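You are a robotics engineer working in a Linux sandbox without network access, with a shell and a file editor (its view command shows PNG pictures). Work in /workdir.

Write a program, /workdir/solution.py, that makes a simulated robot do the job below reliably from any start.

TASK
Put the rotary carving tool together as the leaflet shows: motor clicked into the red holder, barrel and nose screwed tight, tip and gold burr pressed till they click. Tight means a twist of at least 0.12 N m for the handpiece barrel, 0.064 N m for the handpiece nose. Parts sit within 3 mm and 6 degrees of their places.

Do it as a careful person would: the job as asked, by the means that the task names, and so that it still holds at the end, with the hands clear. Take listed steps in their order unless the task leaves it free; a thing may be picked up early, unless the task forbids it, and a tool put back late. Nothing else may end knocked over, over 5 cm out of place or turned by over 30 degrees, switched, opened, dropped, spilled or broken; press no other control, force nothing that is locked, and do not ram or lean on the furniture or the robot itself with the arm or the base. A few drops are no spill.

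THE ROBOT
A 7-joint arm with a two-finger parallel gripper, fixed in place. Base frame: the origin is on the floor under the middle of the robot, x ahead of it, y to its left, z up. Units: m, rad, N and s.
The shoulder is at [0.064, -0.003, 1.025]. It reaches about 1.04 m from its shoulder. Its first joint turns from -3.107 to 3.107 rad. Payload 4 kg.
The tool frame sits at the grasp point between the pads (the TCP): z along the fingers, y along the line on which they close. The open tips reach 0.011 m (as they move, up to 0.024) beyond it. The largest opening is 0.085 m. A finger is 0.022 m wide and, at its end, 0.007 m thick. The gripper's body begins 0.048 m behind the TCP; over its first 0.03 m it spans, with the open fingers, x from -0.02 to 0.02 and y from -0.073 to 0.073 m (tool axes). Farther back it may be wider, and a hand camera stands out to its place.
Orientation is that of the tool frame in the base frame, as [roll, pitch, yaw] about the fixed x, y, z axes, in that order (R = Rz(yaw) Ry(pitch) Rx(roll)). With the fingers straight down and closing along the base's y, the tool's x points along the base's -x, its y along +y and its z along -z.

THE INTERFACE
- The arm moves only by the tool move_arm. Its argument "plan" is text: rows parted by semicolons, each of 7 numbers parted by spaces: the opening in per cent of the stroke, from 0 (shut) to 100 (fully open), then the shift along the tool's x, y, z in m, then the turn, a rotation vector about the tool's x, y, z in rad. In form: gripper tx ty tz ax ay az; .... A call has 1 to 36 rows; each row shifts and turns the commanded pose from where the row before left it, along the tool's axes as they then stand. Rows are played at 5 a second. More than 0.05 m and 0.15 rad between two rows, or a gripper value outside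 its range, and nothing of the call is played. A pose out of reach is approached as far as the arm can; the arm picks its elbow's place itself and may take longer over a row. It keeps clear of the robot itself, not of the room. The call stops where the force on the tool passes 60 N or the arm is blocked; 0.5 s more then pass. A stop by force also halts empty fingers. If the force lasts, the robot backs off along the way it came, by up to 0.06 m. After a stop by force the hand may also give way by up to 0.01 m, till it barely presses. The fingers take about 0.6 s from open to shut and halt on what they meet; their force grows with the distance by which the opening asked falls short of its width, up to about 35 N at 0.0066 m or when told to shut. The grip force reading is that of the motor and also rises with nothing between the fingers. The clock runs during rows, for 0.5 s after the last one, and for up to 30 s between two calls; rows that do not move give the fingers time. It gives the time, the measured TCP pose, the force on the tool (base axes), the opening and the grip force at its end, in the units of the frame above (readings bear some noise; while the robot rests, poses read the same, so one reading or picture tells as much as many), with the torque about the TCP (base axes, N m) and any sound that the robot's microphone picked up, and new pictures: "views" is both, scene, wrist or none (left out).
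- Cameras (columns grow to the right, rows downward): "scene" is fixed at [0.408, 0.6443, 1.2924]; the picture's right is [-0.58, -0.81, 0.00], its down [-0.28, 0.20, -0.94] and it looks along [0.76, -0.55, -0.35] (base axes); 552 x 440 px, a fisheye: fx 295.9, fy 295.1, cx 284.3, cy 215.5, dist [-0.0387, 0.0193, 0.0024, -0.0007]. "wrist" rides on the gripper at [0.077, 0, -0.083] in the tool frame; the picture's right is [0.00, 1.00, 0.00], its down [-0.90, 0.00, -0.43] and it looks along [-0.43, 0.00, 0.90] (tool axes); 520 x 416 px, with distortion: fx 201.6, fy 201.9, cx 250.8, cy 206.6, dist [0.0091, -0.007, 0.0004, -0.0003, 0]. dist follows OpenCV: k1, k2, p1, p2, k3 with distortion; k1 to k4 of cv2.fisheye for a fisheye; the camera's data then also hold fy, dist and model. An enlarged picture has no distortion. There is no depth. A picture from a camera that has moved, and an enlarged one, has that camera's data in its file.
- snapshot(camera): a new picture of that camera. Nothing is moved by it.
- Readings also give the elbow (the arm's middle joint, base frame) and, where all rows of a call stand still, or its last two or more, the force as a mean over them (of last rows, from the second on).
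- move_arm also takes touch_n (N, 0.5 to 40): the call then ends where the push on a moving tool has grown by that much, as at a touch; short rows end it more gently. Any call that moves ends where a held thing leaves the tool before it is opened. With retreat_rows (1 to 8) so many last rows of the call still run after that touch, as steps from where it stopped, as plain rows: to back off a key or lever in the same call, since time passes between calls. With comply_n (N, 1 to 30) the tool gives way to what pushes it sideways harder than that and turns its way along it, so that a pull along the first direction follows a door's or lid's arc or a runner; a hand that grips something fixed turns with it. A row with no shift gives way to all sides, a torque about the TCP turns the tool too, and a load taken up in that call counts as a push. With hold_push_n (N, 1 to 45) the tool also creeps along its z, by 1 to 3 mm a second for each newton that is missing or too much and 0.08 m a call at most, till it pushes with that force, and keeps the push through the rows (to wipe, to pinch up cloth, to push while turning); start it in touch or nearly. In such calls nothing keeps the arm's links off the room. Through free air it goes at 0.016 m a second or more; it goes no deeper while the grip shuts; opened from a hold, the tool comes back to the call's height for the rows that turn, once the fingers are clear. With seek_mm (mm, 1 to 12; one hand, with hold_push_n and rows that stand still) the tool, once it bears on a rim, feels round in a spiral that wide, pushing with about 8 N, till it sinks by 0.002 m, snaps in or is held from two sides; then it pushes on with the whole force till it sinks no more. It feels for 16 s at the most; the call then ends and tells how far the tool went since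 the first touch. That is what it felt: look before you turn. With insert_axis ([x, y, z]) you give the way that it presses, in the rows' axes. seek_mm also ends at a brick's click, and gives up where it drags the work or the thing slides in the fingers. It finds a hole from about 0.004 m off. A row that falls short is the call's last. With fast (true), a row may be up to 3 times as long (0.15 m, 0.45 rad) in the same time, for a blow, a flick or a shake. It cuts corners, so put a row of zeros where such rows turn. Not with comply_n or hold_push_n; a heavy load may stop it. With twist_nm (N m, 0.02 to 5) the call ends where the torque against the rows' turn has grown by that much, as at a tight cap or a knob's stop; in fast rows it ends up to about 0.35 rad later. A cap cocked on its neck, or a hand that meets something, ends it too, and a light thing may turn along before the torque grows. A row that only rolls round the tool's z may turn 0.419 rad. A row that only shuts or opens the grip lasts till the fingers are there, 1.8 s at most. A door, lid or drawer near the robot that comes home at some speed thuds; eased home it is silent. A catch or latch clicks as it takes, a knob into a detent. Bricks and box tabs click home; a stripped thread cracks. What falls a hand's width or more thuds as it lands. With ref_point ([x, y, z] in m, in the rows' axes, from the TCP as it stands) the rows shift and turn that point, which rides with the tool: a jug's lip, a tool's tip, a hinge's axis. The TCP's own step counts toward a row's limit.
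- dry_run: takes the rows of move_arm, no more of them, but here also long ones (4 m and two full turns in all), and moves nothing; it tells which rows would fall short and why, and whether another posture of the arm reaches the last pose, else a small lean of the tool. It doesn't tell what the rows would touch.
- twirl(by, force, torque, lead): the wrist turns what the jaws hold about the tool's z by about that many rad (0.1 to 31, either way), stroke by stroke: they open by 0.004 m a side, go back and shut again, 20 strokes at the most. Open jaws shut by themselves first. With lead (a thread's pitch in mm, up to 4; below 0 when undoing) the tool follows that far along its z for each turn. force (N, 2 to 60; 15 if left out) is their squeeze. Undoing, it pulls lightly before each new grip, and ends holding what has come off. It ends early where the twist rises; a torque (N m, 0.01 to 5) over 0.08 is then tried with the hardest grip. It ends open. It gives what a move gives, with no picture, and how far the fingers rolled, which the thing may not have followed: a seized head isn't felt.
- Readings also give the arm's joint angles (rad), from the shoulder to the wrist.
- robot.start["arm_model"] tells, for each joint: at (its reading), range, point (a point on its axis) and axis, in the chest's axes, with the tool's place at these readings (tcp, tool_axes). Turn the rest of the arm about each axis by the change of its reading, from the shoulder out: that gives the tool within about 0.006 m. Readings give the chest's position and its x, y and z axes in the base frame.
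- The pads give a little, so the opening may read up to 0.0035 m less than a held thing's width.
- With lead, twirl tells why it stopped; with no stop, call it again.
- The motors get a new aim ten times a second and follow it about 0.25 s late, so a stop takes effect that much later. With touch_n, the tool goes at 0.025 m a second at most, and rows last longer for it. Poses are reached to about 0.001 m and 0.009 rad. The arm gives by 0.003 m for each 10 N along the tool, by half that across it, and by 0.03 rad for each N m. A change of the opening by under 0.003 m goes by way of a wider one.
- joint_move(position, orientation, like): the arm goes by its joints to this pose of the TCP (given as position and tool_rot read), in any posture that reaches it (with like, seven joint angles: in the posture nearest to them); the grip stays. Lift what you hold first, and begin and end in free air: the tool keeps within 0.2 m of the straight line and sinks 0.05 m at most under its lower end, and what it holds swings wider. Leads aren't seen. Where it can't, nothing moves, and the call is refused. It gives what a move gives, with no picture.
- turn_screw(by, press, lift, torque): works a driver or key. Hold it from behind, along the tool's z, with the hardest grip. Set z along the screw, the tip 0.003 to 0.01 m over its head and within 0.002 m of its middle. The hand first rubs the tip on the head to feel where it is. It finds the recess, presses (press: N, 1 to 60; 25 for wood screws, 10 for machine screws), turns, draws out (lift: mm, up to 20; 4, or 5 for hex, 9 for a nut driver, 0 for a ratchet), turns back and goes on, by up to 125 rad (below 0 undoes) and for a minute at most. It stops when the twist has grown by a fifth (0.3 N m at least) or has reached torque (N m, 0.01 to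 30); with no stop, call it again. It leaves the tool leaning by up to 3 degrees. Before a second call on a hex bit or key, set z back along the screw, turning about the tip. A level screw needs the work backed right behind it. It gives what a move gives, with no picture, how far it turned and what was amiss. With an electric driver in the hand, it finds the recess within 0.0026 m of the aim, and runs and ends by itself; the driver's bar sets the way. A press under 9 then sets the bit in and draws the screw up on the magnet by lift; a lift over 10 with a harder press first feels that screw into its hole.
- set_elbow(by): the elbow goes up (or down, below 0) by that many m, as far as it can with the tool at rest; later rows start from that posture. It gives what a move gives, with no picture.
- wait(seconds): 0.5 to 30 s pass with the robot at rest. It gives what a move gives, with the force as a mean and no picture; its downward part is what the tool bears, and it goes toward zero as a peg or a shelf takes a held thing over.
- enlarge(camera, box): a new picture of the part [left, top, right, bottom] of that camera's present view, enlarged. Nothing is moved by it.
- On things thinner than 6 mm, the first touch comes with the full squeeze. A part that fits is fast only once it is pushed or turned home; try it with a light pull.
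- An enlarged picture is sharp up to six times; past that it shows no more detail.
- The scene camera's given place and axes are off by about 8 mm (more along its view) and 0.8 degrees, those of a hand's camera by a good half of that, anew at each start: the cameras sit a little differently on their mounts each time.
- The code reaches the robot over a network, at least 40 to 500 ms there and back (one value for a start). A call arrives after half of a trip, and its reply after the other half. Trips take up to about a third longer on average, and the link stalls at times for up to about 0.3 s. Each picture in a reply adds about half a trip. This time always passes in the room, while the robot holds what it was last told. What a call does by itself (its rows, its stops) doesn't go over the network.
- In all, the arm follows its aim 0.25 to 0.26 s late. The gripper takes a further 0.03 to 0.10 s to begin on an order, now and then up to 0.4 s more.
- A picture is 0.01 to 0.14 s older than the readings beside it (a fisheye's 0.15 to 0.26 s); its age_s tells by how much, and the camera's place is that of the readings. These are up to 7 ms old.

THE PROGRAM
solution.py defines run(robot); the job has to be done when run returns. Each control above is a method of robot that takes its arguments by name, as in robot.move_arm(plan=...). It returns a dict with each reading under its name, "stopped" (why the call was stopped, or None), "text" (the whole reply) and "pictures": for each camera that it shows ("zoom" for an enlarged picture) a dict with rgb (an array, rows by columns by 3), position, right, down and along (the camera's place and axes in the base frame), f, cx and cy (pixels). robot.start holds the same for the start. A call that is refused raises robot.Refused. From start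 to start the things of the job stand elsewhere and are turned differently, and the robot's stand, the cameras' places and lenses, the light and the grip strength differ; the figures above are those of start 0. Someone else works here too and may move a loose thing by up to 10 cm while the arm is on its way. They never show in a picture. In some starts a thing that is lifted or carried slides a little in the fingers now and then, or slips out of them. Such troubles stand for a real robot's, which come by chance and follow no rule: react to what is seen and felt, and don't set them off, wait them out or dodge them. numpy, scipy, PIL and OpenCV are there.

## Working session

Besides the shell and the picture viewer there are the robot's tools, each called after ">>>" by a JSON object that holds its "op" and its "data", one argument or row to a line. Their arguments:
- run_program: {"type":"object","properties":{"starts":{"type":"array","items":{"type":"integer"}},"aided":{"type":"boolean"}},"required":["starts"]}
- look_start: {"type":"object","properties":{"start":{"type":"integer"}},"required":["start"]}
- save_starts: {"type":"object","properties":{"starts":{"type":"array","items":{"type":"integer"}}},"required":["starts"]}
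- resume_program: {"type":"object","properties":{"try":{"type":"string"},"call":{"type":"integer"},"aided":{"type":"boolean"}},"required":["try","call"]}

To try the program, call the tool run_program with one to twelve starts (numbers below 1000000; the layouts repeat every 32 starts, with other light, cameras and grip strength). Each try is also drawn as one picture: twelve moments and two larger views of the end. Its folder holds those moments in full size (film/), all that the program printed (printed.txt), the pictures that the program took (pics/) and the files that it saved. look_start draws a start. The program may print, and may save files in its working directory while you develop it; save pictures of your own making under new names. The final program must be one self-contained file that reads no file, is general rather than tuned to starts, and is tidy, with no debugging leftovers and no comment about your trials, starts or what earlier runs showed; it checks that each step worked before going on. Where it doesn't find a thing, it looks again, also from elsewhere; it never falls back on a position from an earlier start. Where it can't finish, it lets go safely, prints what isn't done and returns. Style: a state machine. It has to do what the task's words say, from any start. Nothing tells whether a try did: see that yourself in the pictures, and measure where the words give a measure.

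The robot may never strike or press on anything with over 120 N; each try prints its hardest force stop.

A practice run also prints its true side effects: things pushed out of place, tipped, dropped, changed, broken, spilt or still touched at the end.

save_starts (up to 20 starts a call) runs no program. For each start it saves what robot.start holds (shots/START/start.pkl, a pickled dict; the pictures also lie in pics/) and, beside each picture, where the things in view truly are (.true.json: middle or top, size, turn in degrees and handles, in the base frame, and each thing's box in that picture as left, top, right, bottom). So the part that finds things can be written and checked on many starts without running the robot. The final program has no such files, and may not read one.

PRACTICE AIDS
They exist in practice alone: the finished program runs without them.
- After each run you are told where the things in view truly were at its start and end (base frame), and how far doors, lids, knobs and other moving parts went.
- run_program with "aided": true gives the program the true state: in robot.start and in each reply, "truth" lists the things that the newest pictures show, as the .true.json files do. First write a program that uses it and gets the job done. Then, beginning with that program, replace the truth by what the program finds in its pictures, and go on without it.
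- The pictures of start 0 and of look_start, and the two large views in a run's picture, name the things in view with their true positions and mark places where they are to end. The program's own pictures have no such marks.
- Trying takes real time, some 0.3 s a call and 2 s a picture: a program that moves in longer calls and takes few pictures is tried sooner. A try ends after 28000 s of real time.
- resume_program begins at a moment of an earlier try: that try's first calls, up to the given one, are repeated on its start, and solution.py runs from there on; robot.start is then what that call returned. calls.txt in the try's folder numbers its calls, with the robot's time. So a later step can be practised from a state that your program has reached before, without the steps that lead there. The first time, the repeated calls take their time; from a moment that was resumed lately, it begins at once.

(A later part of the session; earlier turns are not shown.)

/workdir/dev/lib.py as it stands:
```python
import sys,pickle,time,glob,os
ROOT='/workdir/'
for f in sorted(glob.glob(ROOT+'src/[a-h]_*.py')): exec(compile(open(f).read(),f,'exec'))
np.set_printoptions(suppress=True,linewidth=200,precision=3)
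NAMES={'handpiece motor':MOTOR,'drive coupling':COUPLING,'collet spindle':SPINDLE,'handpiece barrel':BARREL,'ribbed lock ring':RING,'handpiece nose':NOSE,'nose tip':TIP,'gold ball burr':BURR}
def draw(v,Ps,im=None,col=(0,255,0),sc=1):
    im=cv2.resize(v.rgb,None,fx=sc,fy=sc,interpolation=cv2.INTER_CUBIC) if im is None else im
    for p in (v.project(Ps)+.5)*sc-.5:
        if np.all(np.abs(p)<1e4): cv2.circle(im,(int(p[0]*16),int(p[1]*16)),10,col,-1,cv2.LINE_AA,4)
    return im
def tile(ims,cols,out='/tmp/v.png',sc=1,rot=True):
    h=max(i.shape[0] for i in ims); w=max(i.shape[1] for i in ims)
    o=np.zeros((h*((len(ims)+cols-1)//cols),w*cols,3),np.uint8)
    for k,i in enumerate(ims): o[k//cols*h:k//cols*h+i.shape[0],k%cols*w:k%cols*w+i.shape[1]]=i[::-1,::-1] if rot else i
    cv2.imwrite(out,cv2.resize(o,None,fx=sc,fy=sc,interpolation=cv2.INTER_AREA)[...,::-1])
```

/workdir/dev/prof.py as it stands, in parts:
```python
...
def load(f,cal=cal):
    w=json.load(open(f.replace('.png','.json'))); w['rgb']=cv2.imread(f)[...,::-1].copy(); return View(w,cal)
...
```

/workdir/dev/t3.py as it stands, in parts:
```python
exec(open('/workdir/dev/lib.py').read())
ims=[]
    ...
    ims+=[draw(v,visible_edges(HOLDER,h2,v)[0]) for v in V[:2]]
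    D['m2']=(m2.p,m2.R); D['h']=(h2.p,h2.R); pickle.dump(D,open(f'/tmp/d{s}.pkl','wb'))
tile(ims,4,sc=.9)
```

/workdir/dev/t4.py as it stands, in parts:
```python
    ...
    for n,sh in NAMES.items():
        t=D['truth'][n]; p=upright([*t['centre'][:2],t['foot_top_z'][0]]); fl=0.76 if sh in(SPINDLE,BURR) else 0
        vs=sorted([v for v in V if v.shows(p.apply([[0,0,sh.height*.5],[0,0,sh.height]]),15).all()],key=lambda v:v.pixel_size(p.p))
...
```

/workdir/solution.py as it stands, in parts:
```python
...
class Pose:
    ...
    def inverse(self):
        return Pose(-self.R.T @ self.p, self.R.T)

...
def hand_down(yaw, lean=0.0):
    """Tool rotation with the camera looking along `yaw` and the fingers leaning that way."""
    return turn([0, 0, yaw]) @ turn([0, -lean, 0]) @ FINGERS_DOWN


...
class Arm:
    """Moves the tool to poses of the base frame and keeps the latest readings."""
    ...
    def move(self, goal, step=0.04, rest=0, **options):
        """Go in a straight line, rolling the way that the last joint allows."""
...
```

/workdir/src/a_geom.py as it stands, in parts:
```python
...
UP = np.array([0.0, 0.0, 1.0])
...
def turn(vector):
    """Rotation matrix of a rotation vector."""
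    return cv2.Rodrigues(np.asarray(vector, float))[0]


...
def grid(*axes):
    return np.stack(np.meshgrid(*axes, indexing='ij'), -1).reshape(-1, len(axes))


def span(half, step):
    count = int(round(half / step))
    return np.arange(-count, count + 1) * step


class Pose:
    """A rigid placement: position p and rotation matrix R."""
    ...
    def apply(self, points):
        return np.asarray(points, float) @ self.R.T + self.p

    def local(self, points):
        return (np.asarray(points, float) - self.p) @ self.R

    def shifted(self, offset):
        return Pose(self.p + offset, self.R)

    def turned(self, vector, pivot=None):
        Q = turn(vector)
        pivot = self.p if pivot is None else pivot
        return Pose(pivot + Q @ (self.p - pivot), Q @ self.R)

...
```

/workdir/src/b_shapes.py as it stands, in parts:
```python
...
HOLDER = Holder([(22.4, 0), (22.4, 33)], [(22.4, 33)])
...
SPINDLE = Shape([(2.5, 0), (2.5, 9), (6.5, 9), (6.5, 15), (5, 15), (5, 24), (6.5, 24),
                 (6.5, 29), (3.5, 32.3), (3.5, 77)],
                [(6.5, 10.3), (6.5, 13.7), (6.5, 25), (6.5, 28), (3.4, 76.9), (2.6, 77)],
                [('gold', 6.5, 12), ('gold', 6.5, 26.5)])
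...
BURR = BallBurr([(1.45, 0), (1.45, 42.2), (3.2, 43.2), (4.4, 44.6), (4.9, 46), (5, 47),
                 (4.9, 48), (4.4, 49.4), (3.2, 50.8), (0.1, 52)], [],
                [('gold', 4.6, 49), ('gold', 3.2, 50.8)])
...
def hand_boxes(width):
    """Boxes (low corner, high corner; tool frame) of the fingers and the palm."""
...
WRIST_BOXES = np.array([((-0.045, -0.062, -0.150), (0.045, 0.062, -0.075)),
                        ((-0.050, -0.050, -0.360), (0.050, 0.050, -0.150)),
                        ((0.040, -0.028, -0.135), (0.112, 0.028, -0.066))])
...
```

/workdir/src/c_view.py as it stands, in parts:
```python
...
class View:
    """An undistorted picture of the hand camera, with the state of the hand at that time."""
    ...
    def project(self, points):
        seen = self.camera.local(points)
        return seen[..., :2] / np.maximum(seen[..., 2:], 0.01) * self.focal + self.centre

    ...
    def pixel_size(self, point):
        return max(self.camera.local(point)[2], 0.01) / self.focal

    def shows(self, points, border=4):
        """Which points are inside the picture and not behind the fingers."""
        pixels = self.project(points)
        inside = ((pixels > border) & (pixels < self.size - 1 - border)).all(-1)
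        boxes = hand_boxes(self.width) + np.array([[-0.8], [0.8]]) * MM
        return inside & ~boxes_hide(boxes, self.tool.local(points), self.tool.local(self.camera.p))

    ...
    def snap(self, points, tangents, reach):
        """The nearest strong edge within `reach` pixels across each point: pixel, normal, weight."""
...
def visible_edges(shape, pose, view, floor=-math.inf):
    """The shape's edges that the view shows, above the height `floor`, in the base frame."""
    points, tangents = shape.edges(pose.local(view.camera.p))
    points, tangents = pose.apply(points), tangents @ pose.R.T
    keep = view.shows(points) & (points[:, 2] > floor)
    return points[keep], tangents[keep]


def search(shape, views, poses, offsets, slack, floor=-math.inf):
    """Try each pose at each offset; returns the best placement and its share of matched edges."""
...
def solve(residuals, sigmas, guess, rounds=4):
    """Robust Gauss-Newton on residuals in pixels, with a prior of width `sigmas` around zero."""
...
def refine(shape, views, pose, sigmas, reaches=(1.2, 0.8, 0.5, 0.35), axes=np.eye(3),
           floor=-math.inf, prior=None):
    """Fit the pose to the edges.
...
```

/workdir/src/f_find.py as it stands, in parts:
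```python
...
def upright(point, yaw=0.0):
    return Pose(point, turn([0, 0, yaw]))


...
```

View /tmp/v.png

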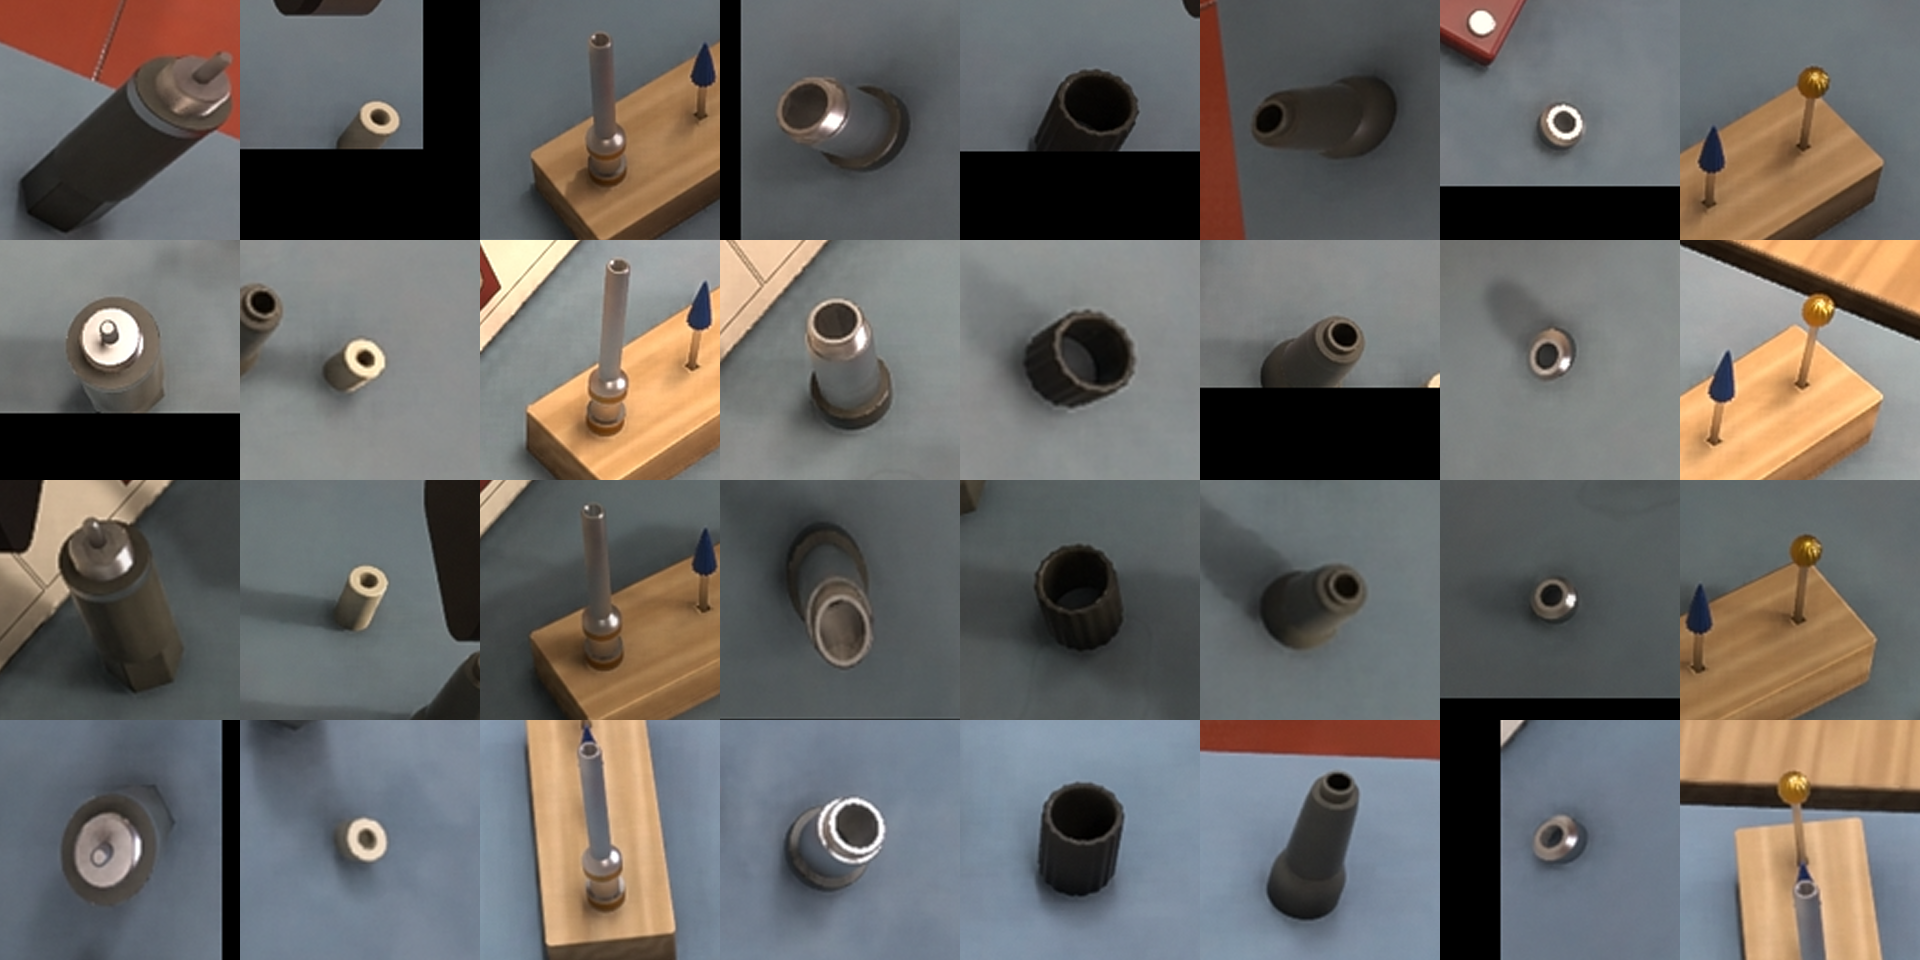

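```bash
cd /workdir && cat > dev/t5.py <<'E'
exec(open('/workdir/dev/lib.py').read())
for s in (1,8,14,17):
    D=pickle.load(open(f'/tmp/d{s}.pkl','rb')); m=Pose(*D['m2']); H=Pose(*D['h'])
    V=[View(p,Pose(a,b),w,m) for p,a,b,w in D['survey']]; C=[View(p,Pose(a,b),w,m) for p,a,b,w in D['cal']]
    F0=[v.focal for v in V+C]
    T=[]
    for n,sh in NAMES.items():
        t=D['truth'][n]; p=upright([*t['centre'][:2],t['foot_top_z'][0]]); fl=0.76 if sh in(SPINDLE,BURR) else 0
        if fl: continue
        for v in V:
            if v.shows(p.apply([[0,0,0],[0,0,sh.height]]),15).all() and v.pixel_size(p.p)<.0011:
                q=search(sh,[v],[p],grid(span(.004,.0005),span(.004,.0005),[0]),.0006)[0]
                q=refine(sh,[v],q,[.003,.003,0,0,0,0]); P,Tn=visible_edges(sh,q,v); T.append((v,n,p,q.local(P),*v.snap(P,Tn,1.5)))
    M=[]
    for v in C:
        P,Tn=visible_edges(HOLDER,H,v); M.append((v,H.local(P),*v.snap(P,Tn,2)))
    for usef in (0,1):
      def res(x,split=False):
        mm=m*Pose(x[:3],turn(x[3:6])); h=H.turned(UP*x[9]).shifted(x[6:9])
        for v,f in zip(V+C,F0): v.camera=v.tool*mm; v.focal=f*(1+x[10])
        a=[((v.project(h.apply(P))-f)*n).sum(1)*w for v,P,f,n,w in M]; b=[((v.project(p.apply(P))-f)*n).sum(1)*w for v,_,p,P,f,n,w in T]
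        return (np.concatenate(a),np.concatenate(b)) if split else np.concatenate(a+b)
      x=solve(res,np.array([.01]*10+[.02 if usef else 1e-7]),np.zeros(11),15)
      print(s,usef,x*1e3,'yaw',H.yaw+x[9],[np.median(np.abs(r)).round(3) for r in res(x,1)],[np.median(np.abs(r)).round(3) for r in res(x*0,1)])
E
python3 dev/t5.py
```

```text
1 0 [ -1.261  -1.34    1.074  -6.349   6.255 -15.991  -0.003  -0.021  -0.047  16.356   0.   ] yaw 1.5689047924523416 [np.float64(0.691), np.float64(0.558)] [np.float64(0.406), np.float64(2.391)]
1 1 [ -1.149  -0.939  -2.193  -5.162   5.603 -15.932  -0.011   0.009   0.383  16.499  10.755] yaw 1.5690476655033385 [np.float64(0.562), np.float64(0.503)] [np.float64(0.406), np.float64(2.391)]
8 0 [ -0.758  -0.162  -0.065  -0.294   3.715 -16.205   0.078   0.147  -0.087  16.671   0.   ] yaw 1.5713403250753601 [np.float64(0.561), np.float64(0.589)] [np.float64(0.495), np.float64(1.908)]
8 1 [ -0.767  -0.057  -0.899   0.014   3.757 -16.227   0.084   0.155  -0.003  16.746   2.875] yaw 1.5714152893669846 [np.float64(0.557), np.float64(0.582)] [np.float64(0.495), np.float64(1.908)]
14 0 [  0.225   0.057   0.52    0.436  -1.121 -11.027  -0.102   0.087  -0.037  10.247   0.   ] yaw 1.5705689458876164 [np.float64(0.53), np.float64(0.436)] [np.float64(0.44), np.float64(1.345)]
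14 1 [  0.329   0.243  -1.8     0.729  -1.485 -10.981  -0.075   0.113   0.271  10.251   6.911] yaw 1.5705732271519364 [np.float64(0.505), np.float64(0.422)] [np.float64(0.44), np.float64(1.345)]
17 0 [-0.111 -0.289 -0.225 -2.176  0.6   -6.144 -0.073  0.017  0.455  6.271 -0.   ] yaw 2.3550688569358513 [np.float64(0.492), np.float64(0.49)] [np.float64(0.498), np.float64(0.951)]
17 1 [-0.117 -0.302 -0.096 -2.198  0.624 -6.156 -0.074  0.016  0.434  6.284 -0.387] yaw 2.3550816990897534 [np.float64(0.5), np.float64(0.49)] [np.float64(0.498), np.float64(0.951)]
```

```bash
cd /workdir && cat > dev/t6.py <<'E'
exec(open('/workdir/dev/lib.py').read())
D=pickle.load(open(f'/tmp/d14.pkl','rb'))
P=[x[0] for x in D['survey'][:6]]
f=400; out=np.zeros((800,1040,3),np.uint8); c=np.array([520,400])
for p in sorted(P,key=lambda p:p['f']):
    k=f/p['f']; A=np.array([[k,0,c[0]-k*p['cx']],[0,k,c[1]-k*p['cy']]])
    cv2.warpAffine(p['rgb'],A,(1040,800),out,cv2.INTER_LINEAR,cv2.BORDER_TRANSPARENT)
    print(p['f'],p['cx'],p['cy'],p['rgb'].shape)
tile([out],1)
E
python3 dev/t6.py; grep -n enlarge runs/017_start14/calls.txt | sed -n 6,11p; ls runs/017_start14 runs/017_start14/film runs/015_start0/film; cat dev/base.py dev/x.py
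```

```text
245.1 178.9 261.5 (417, 520, 3)
288.4 327.1 301.6 (417, 520, 3)
358.9 459.0 378.7 (417, 520, 3)
424.5 -15.3 332.4 (417, 520, 3)
519.8 213.1 235.9 (417, 520, 3)
584.4 478.8 141.1 (417, 520, 3)
16:16 31.1 s enlarge
17:17 31.4 s enlarge
18:18 31.7 s enlarge
19:19 32.0 s enlarge
20:20 32.3 s enlarge
21:21 32.6 s enlarge
runs/015_start0/film:
00_313s.png
01_330s.png
02_330s.png
03_348s.png
04_422s.png
05_422s.png
06_445s.png
07_445s.png
08_469s.png
09_495s.png
10_495s.png
11_519s.png

runs/017_start14:
calls.txt
d.pkl
film
film.png
pics
printed.txt
solution.py

runs/017_start14/film:
00_0s.png
01_8s.png
02_8s.png
03_17s.png
04_17s.png
05_27s.png
06_27s.png
07_32s.png
08_32s.png
09_37s.png
10_37s.png
11_42s.png
import json, pickle, math
import numpy as np, cv2
from scipy.spatial.transform import Rotation as Rot

def rot_of(r): return Rot.from_euler('xyz', r['tool_rot']).as_matrix()
def down(yaw=0.0, pitch=0.0):
    R0 = np.diag([-1.0, 1.0, -1.0])
    return Rot.from_euler('z', yaw).as_matrix() @ Rot.from_euler('y', -pitch).as_matrix() @ R0

SGN = -1
class Arm:
    def __init__(s, robot):
        s.r = robot; s.last = robot.start; s.grip = 100; s.n = 0
        s.p = np.array(s.last['position']); s.R = rot_of(s.last)
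    def rows(s, p, R, step=0.045, astep=0.14):
        dp = np.array(p) - s.p; rv = Rot.from_matrix(s.R.T @ R).as_rotvec()
        j7 = s.last['joint angles'][6] + rv[2] * SGN
        if abs(j7) > 3.0 and abs(rv[2]) > 0.5: rv = rv * (1 - 2 * np.pi / np.linalg.norm(rv))
        n = max(1, int(math.ceil(max(np.linalg.norm(dp) / step, np.linalg.norm(rv) / astep))))
        out = []; Rc = s.R.copy()
        for i in range(n):
            out.append([s.grip, *(Rc.T @ dp / n), *(rv / n)])
            Rc = Rc @ Rot.from_rotvec(rv / n).as_matrix()
        return out
    def play(s, rows, **kw):
        for i in range(0, len(rows), 36):
            plan = '; '.join(' '.join('%.5f' % v for v in r) for r in rows[i:i + 36])
            k = dict(kw)
            if i + 36 < len(rows): k.pop('views', None)
            s.last = s.r.move_arm(plan=plan, **k)
            if s.last['stopped']: break
        s.p = np.array(s.last['position']); s.R = rot_of(s.last)
        return s.last
    def go(s, p, R=None, step=0.045, **kw):
        return s.play(s.rows(p, s.R if R is None else R, step), **kw)
    def set(s, g, n=1, **kw):
        s.grip = g
        return s.play([[g, 0, 0, 0, 0, 0, 0]] * n, **kw)
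    def say(s, tag=''):
        l = s.last
        print(tag, '| t', l['t'], 'p', l['position'], 'rot', l['tool_rot'], 'F', l['ft_force'], 'T', l['torque'], 'w', l['gripper_width'], 'gf', l['grasp_force'], 'stop', l['stopped'])
        extra = [x for x in l['text'].split('\n') if x.split(':')[0] not in ('t', 'position', 'tool_rot', 'ft_force', 'torque', 'gripper_width', 'grasp_force', 'joint angles', 'elbow', 'chest position', 'chest axes', 'pictures')]
        if extra: print('      ', extra)

def project(pic, P):
    d = np.atleast_2d(P) - pic['position']
    z = d @ pic['along']
    return np.stack([pic['cx'] + pic['f'] * (d @ pic['right']) / z, pic['cy'] + pic.get('fy', pic['f']) * (d @ pic['down']) / z], -1)

def zoom_at(robot, a, P, half):
    """enlarge about base point P, half = half width in m"""
    R = a.R; c = a.p + R @ np.array([0.077, 0, -0.083])
    pic = dict(position=c, right=R @ np.array([0, 1., 0]), down=R @ np.array([-0.9021, 0, -0.4315]), along=R @ np.array([-0.4315, 0, 0.9021]), f=201.6, cx=250.8, cy=206.6)
    u, v = project(pic, np.array(P))[0]
    h = max(43, 201.6 * half / ((np.array(P) - c) @ pic['along']))
    u = np.clip(u, h, 520 - h); v = np.clip(v, .8 * h, 416 - .8 * h)
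    return robot.enlarge(camera='wrist', box=[int(u - h), int(v - .8 * h), int(u + h), int(v + .8 * h)])
def cam_pose(P, dist, yaw, pitch):
    R = down(yaw, pitch)
    along = R @ np.array([-0.4315, 0, 0.9021])
    c = np.array(P) - dist * along
    return c - R @ np.array([0.077, 0, -0.083]), R
CAL = np.array([-4.794, 1.979, 9.26, 4.215, 1.46, 11.341, 1.341]) * 1e-3
BIAS = np.array([-1.1, -0.55, -0.1]) * 1e-3
H = np.array([0.68, 0.08])
Z6 = [0] * 6
def fine(a, p, R, tol=0.00035, n=10):
    for i in range(n):
        a.play(a.rows(p, R, 0.03) + [[a.grip] + Z6] * 2)
        e = a.p - p
        if np.hypot(*e[:2]) < tol and abs(e[2]) < 0.001: break
    print('  fine', i + 1, np.round(e * 1e3, 1), np.round(Rot.from_matrix(a.R @ R.T).as_rotvec() * 1e3, 1))
def hand(robot, a, dz=0.012, half=0.05, tag=None):
    z = zoom_at(robot, a, a.p + a.R @ [0, 0, dz], half)['pictures']['zoom']
    if tag: pickle.dump((a.last, z), open(tag + '.pkl', 'wb'))
    return z
def pick(robot, a, xy, z, yaw, tag, open_=60, top=0.9, dz=0.012):
    a.grip = open_
    a.go([a.p[0], a.p[1], max(a.p[2], top)]); a.go([*xy, a.p[2]], down(yaw)); a.go([*xy, z + 0.05], down(yaw))
    fine(a, np.array([*xy, z]), down(yaw)); hand(robot, a, dz, tag=tag + '_pre')
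    a.set(0, 2); a.say(tag + ' shut'); hand(robot, a, dz, tag=tag + '_shut')
    a.go(a.p + [0, 0, 0.03], step=0.01); a.go([a.p[0], a.p[1], top]); a.set(0, 2); a.say(tag + ' lifted'); hand(robot, a, dz, tag=tag + '_up')
def lower(a, d, n=4, step=0.002):
    k = int(math.ceil(d / step)); a.play([[a.grip, 0, 0, d / k, 0, 0, 0]] * k, touch_n=n); a.say('lower')
def push(a, f, rows=10, **kw):
    a.play([[a.grip] + Z6] * rows, hold_push_n=f, **kw); a.say('push %s %s' % (f, kw))
def release(robot, a, g=60, up=0.06):
    a.set(g, 3); a.say('open'); a.go(a.p + [0, 0, up], step=0.02)
def look(robot, a, z, tag, half=0.05):
    a.set(100, 3)
    p = zoom_at(robot, a, [*H, z], half)['pictures']['zoom']; pickle.dump((a.last, p), open(tag + '.pkl', 'wb'))
def twirl(robot, a, **kw):
    a.last = robot.twirl(**kw); a.p = np.array(a.last['position']); a.R = rot_of(a.last); a.grip = a.last['gripper_width'] / 0.00085; a.say('twirl %s' % kw)
```

View /tmp/v.png

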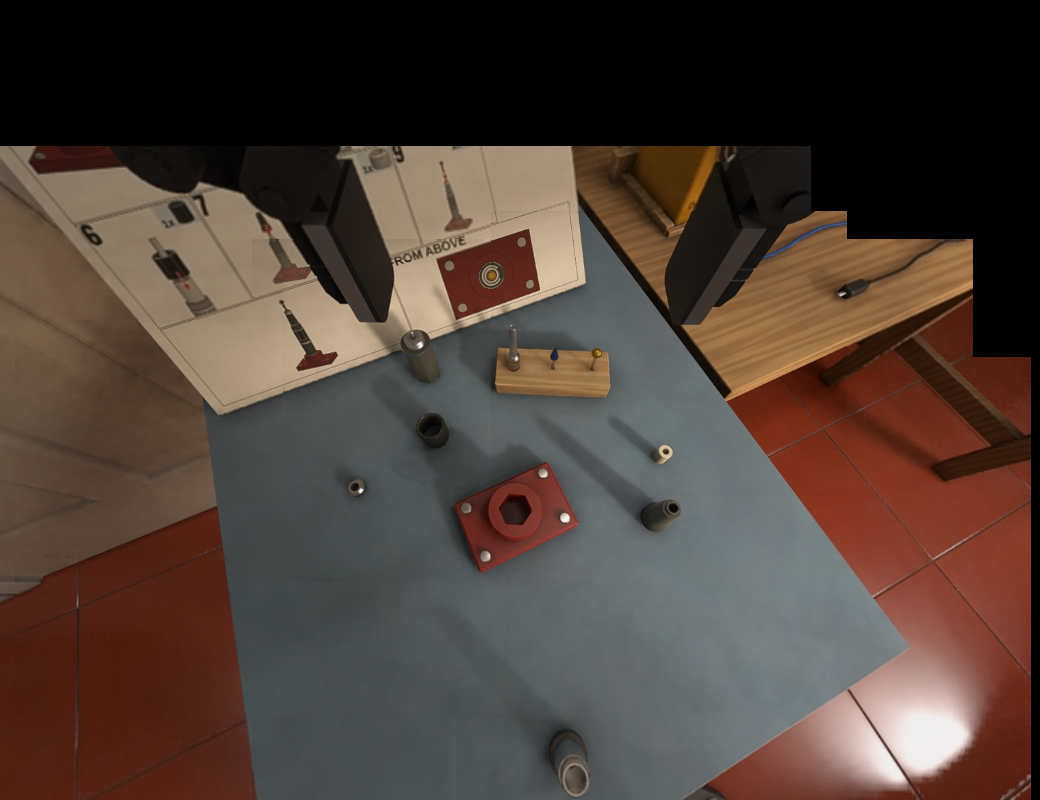

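```bash
cd /workdir && cat > src/e_eye.py <<'E'


# ---------------------------------------------------------------- hand camera

class Eye:
    """The hand camera: its mount on the tool, and enlarged pictures of places."""

    def __init__(self, robot, arm):
        self.robot, self.arm = robot, arm
        lens = robot.start['pictures']['wrist']
        self.size = np.array(lens['rgb'].shape[1::-1])
        self.focal, self.centre = lens['f'], np.array([lens['cx'], lens['cy']])
        u, _, vt = np.linalg.svd(np.stack([lens[k] for k in ('right', 'down', 'along')], 1))
        self.mount = arm.tool.inverse() * Pose(lens['position'], u @ vt)

    def enlarge(self, middle, zoom):
        size = np.round(self.size / zoom)
        corner = np.round(np.clip(middle - size / 2, 0, self.size - size))
        box = [int(v) for v in (*corner, *(corner + size))]
        return self.robot.enlarge(camera='wrist', box=box)['pictures']['zoom']

    def frame(self, points, margin):
        """Corners of the box of the plain picture around the points and a margin (m)."""
        seen = (self.arm.tool * self.mount).local(np.atleast_2d(points))
        depth = np.maximum(seen[:, 2:], 0.02)
        pixels = seen[:, :2] / depth * self.focal + self.centre
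        border = margin * self.focal / depth
        return (np.clip((pixels - border).min(0), 0, self.size - 1),
                np.clip((pixels + border).max(0), 1, self.size))

    def close_up(self, points, margin):
        """One picture, enlarged as far as still holds the points."""
        low, high = self.frame(points, margin)
        zoom = float(np.clip((self.size / np.maximum(high - low, 1)).min(), 1.25, 6))
        return View(self.enlarge((low + high) / 2, zoom), self.arm.tool, self.arm.width, self.mount)

    def mosaic(self, points, zoom):
        """Enlarged pictures of the region of the points, joined into one."""
        low, high = self.frame(points, 0)
        tile = self.size / zoom - 6
        counts = np.ceil((high - low) / tile).astype(int)
        centre = (self.centre - low) * zoom
        rgb = np.zeros((*np.ceil((high - low) * zoom).astype(int)[::-1], 3), np.uint8)
        for cell in grid(*(np.arange(count) for count in counts)):
            picture = self.enlarge(low + (cell + 0.5) * (high - low) / counts, zoom)
            scale = self.focal * zoom / picture['f']
            shift = centre - scale * np.array([picture['cx'], picture['cy']])
            cv2.warpAffine(picture['rgb'], np.c_[scale * np.eye(2), shift], rgb.shape[1::-1], rgb,
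                           cv2.INTER_CUBIC, cv2.BORDER_TRANSPARENT)
        picture = {'rgb': rgb, 'f': self.focal * zoom, 'cx': centre[0], 'cy': centre[1]}
        return View(picture, self.arm.tool, self.arm.width, self.mount)

    def pose_to_see(self, point, height, yaw, lean=0.0, aside=0.0, below=0.0):
        """Tool pose at this TCP height that has the point so many rad off the picture's middle."""
        R = hand_down(yaw, lean)
        sight = R @ self.mount.R @ [math.tan(aside), -math.tan(below), 1]
        offset = R @ self.mount.p
        camera = point + sight * (height + offset[2] - point[2]) / sight[2]
        return Pose(camera - offset, R)
E
cat > dev/e2.py <<'E'

def run(robot):
    import pickle
    arm = Arm(robot); D = []
    for yaw, w in ((1.0, 0.085), (2.5, 0.04), (-2.1, 0.04), (-2.1, 0.01)):
        arm.opening = w
        arm.move(Pose([0.62, 0.25, 1.05], hand_down(yaw)), rest=4)
        p = robot.enlarge(camera='scene', box=[150, 60, 500, 340])['pictures']['zoom']
        D.append((p, arm.tool.p, arm.tool.R, arm.width))
    pickle.dump(D, open('d.pkl', 'wb'))
E
cat src/[a-e]_*.py dev/e2.py > solution.py
```

```text
(no output)
```

>>> {"op": "run_program", "data": {
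  "starts": [0]
}}

```text
start 0: the program ran to its end; ended at 21 s after 9 calls; force stops 0; side effects: none; picture: runs/018_start0/film.png
truly, at the start (base frame, m): drive coupling middle [0.508, 0.068, 0.75], turned 66.0 degrees; collet spindle middle [0.725, -0.024, 0.789], turned -96.0 degrees; ribbed lock ring middle [0.555, -0.123, 0.755], turned -167.0 degrees; handpiece motor middle [0.629, -0.109, 0.779], turned -70.0 degrees; handpiece barrel middle [0.61, 0.105, 0.764], turned 12.0 degrees; handpiece nose middle [0.604, 0.01, 0.765], turned -7.0 degrees; nose tip middle [0.792, 0.129, 0.745], turned -67.0 degrees
truly, at the end (base frame, m): drive coupling middle [0.508, 0.068, 0.75], turned 66.0 degrees; collet spindle middle [0.725, -0.024, 0.789], turned -96.0 degrees; ribbed lock ring middle [0.555, -0.123, 0.755], turned -167.0 degrees; handpiece motor middle [0.629, -0.109, 0.779], turned -70.0 degrees; handpiece barrel middle [0.61, 0.105, 0.764], turned 12.0 degrees; handpiece nose middle [0.604, 0.01, 0.765], turned -7.0 degrees; nose tip middle [0.792, 0.129, 0.745], turned -67.0 degrees; gold ball burr middle [0.716, -0.104, 0.77], turned -96.0 degrees; blue taper burr middle [0.72, -0.064, 0.771], turned -96.0 degrees; burr block middle [0.72, -0.064, 0.75], turned -96.0 degrees
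```

```bash
cd /workdir && cat > dev/t7.py <<'E'
exec(open('/workdir/dev/lib.py').read())
ims=[]
for p,a,b,w in pickle.load(open('runs/018_start0/d.pkl','rb')):
    cam=Pose(p['position'],np.stack([p['right'],p['down'],p['along']],1)); T=Pose(a,b)
    v=View(p,Pose([0,0,0]),w,cam); im=cv2.resize(np.clip(v.rgb**0.7*5.5,0,255).astype(np.uint8),None,fx=1.6,fy=1.6,interpolation=cv2.INTER_CUBIC)
    for B in np.concatenate([hand_boxes(w),WRIST_BOXES]):
        C=grid(*B.T); uv=(v.project(T.apply(C))*1.6).astype(int)
        for i in range(8):
            for k in (1,2,4):
                if not i&k: cv2.line(im,tuple(uv[i]),tuple(uv[i|k]),(0,255,0),1,cv2.LINE_AA)
    ims.append(im)
tile(ims,2,rot=False)
E
python3 dev/t7.py
```

```text
(no output)
```

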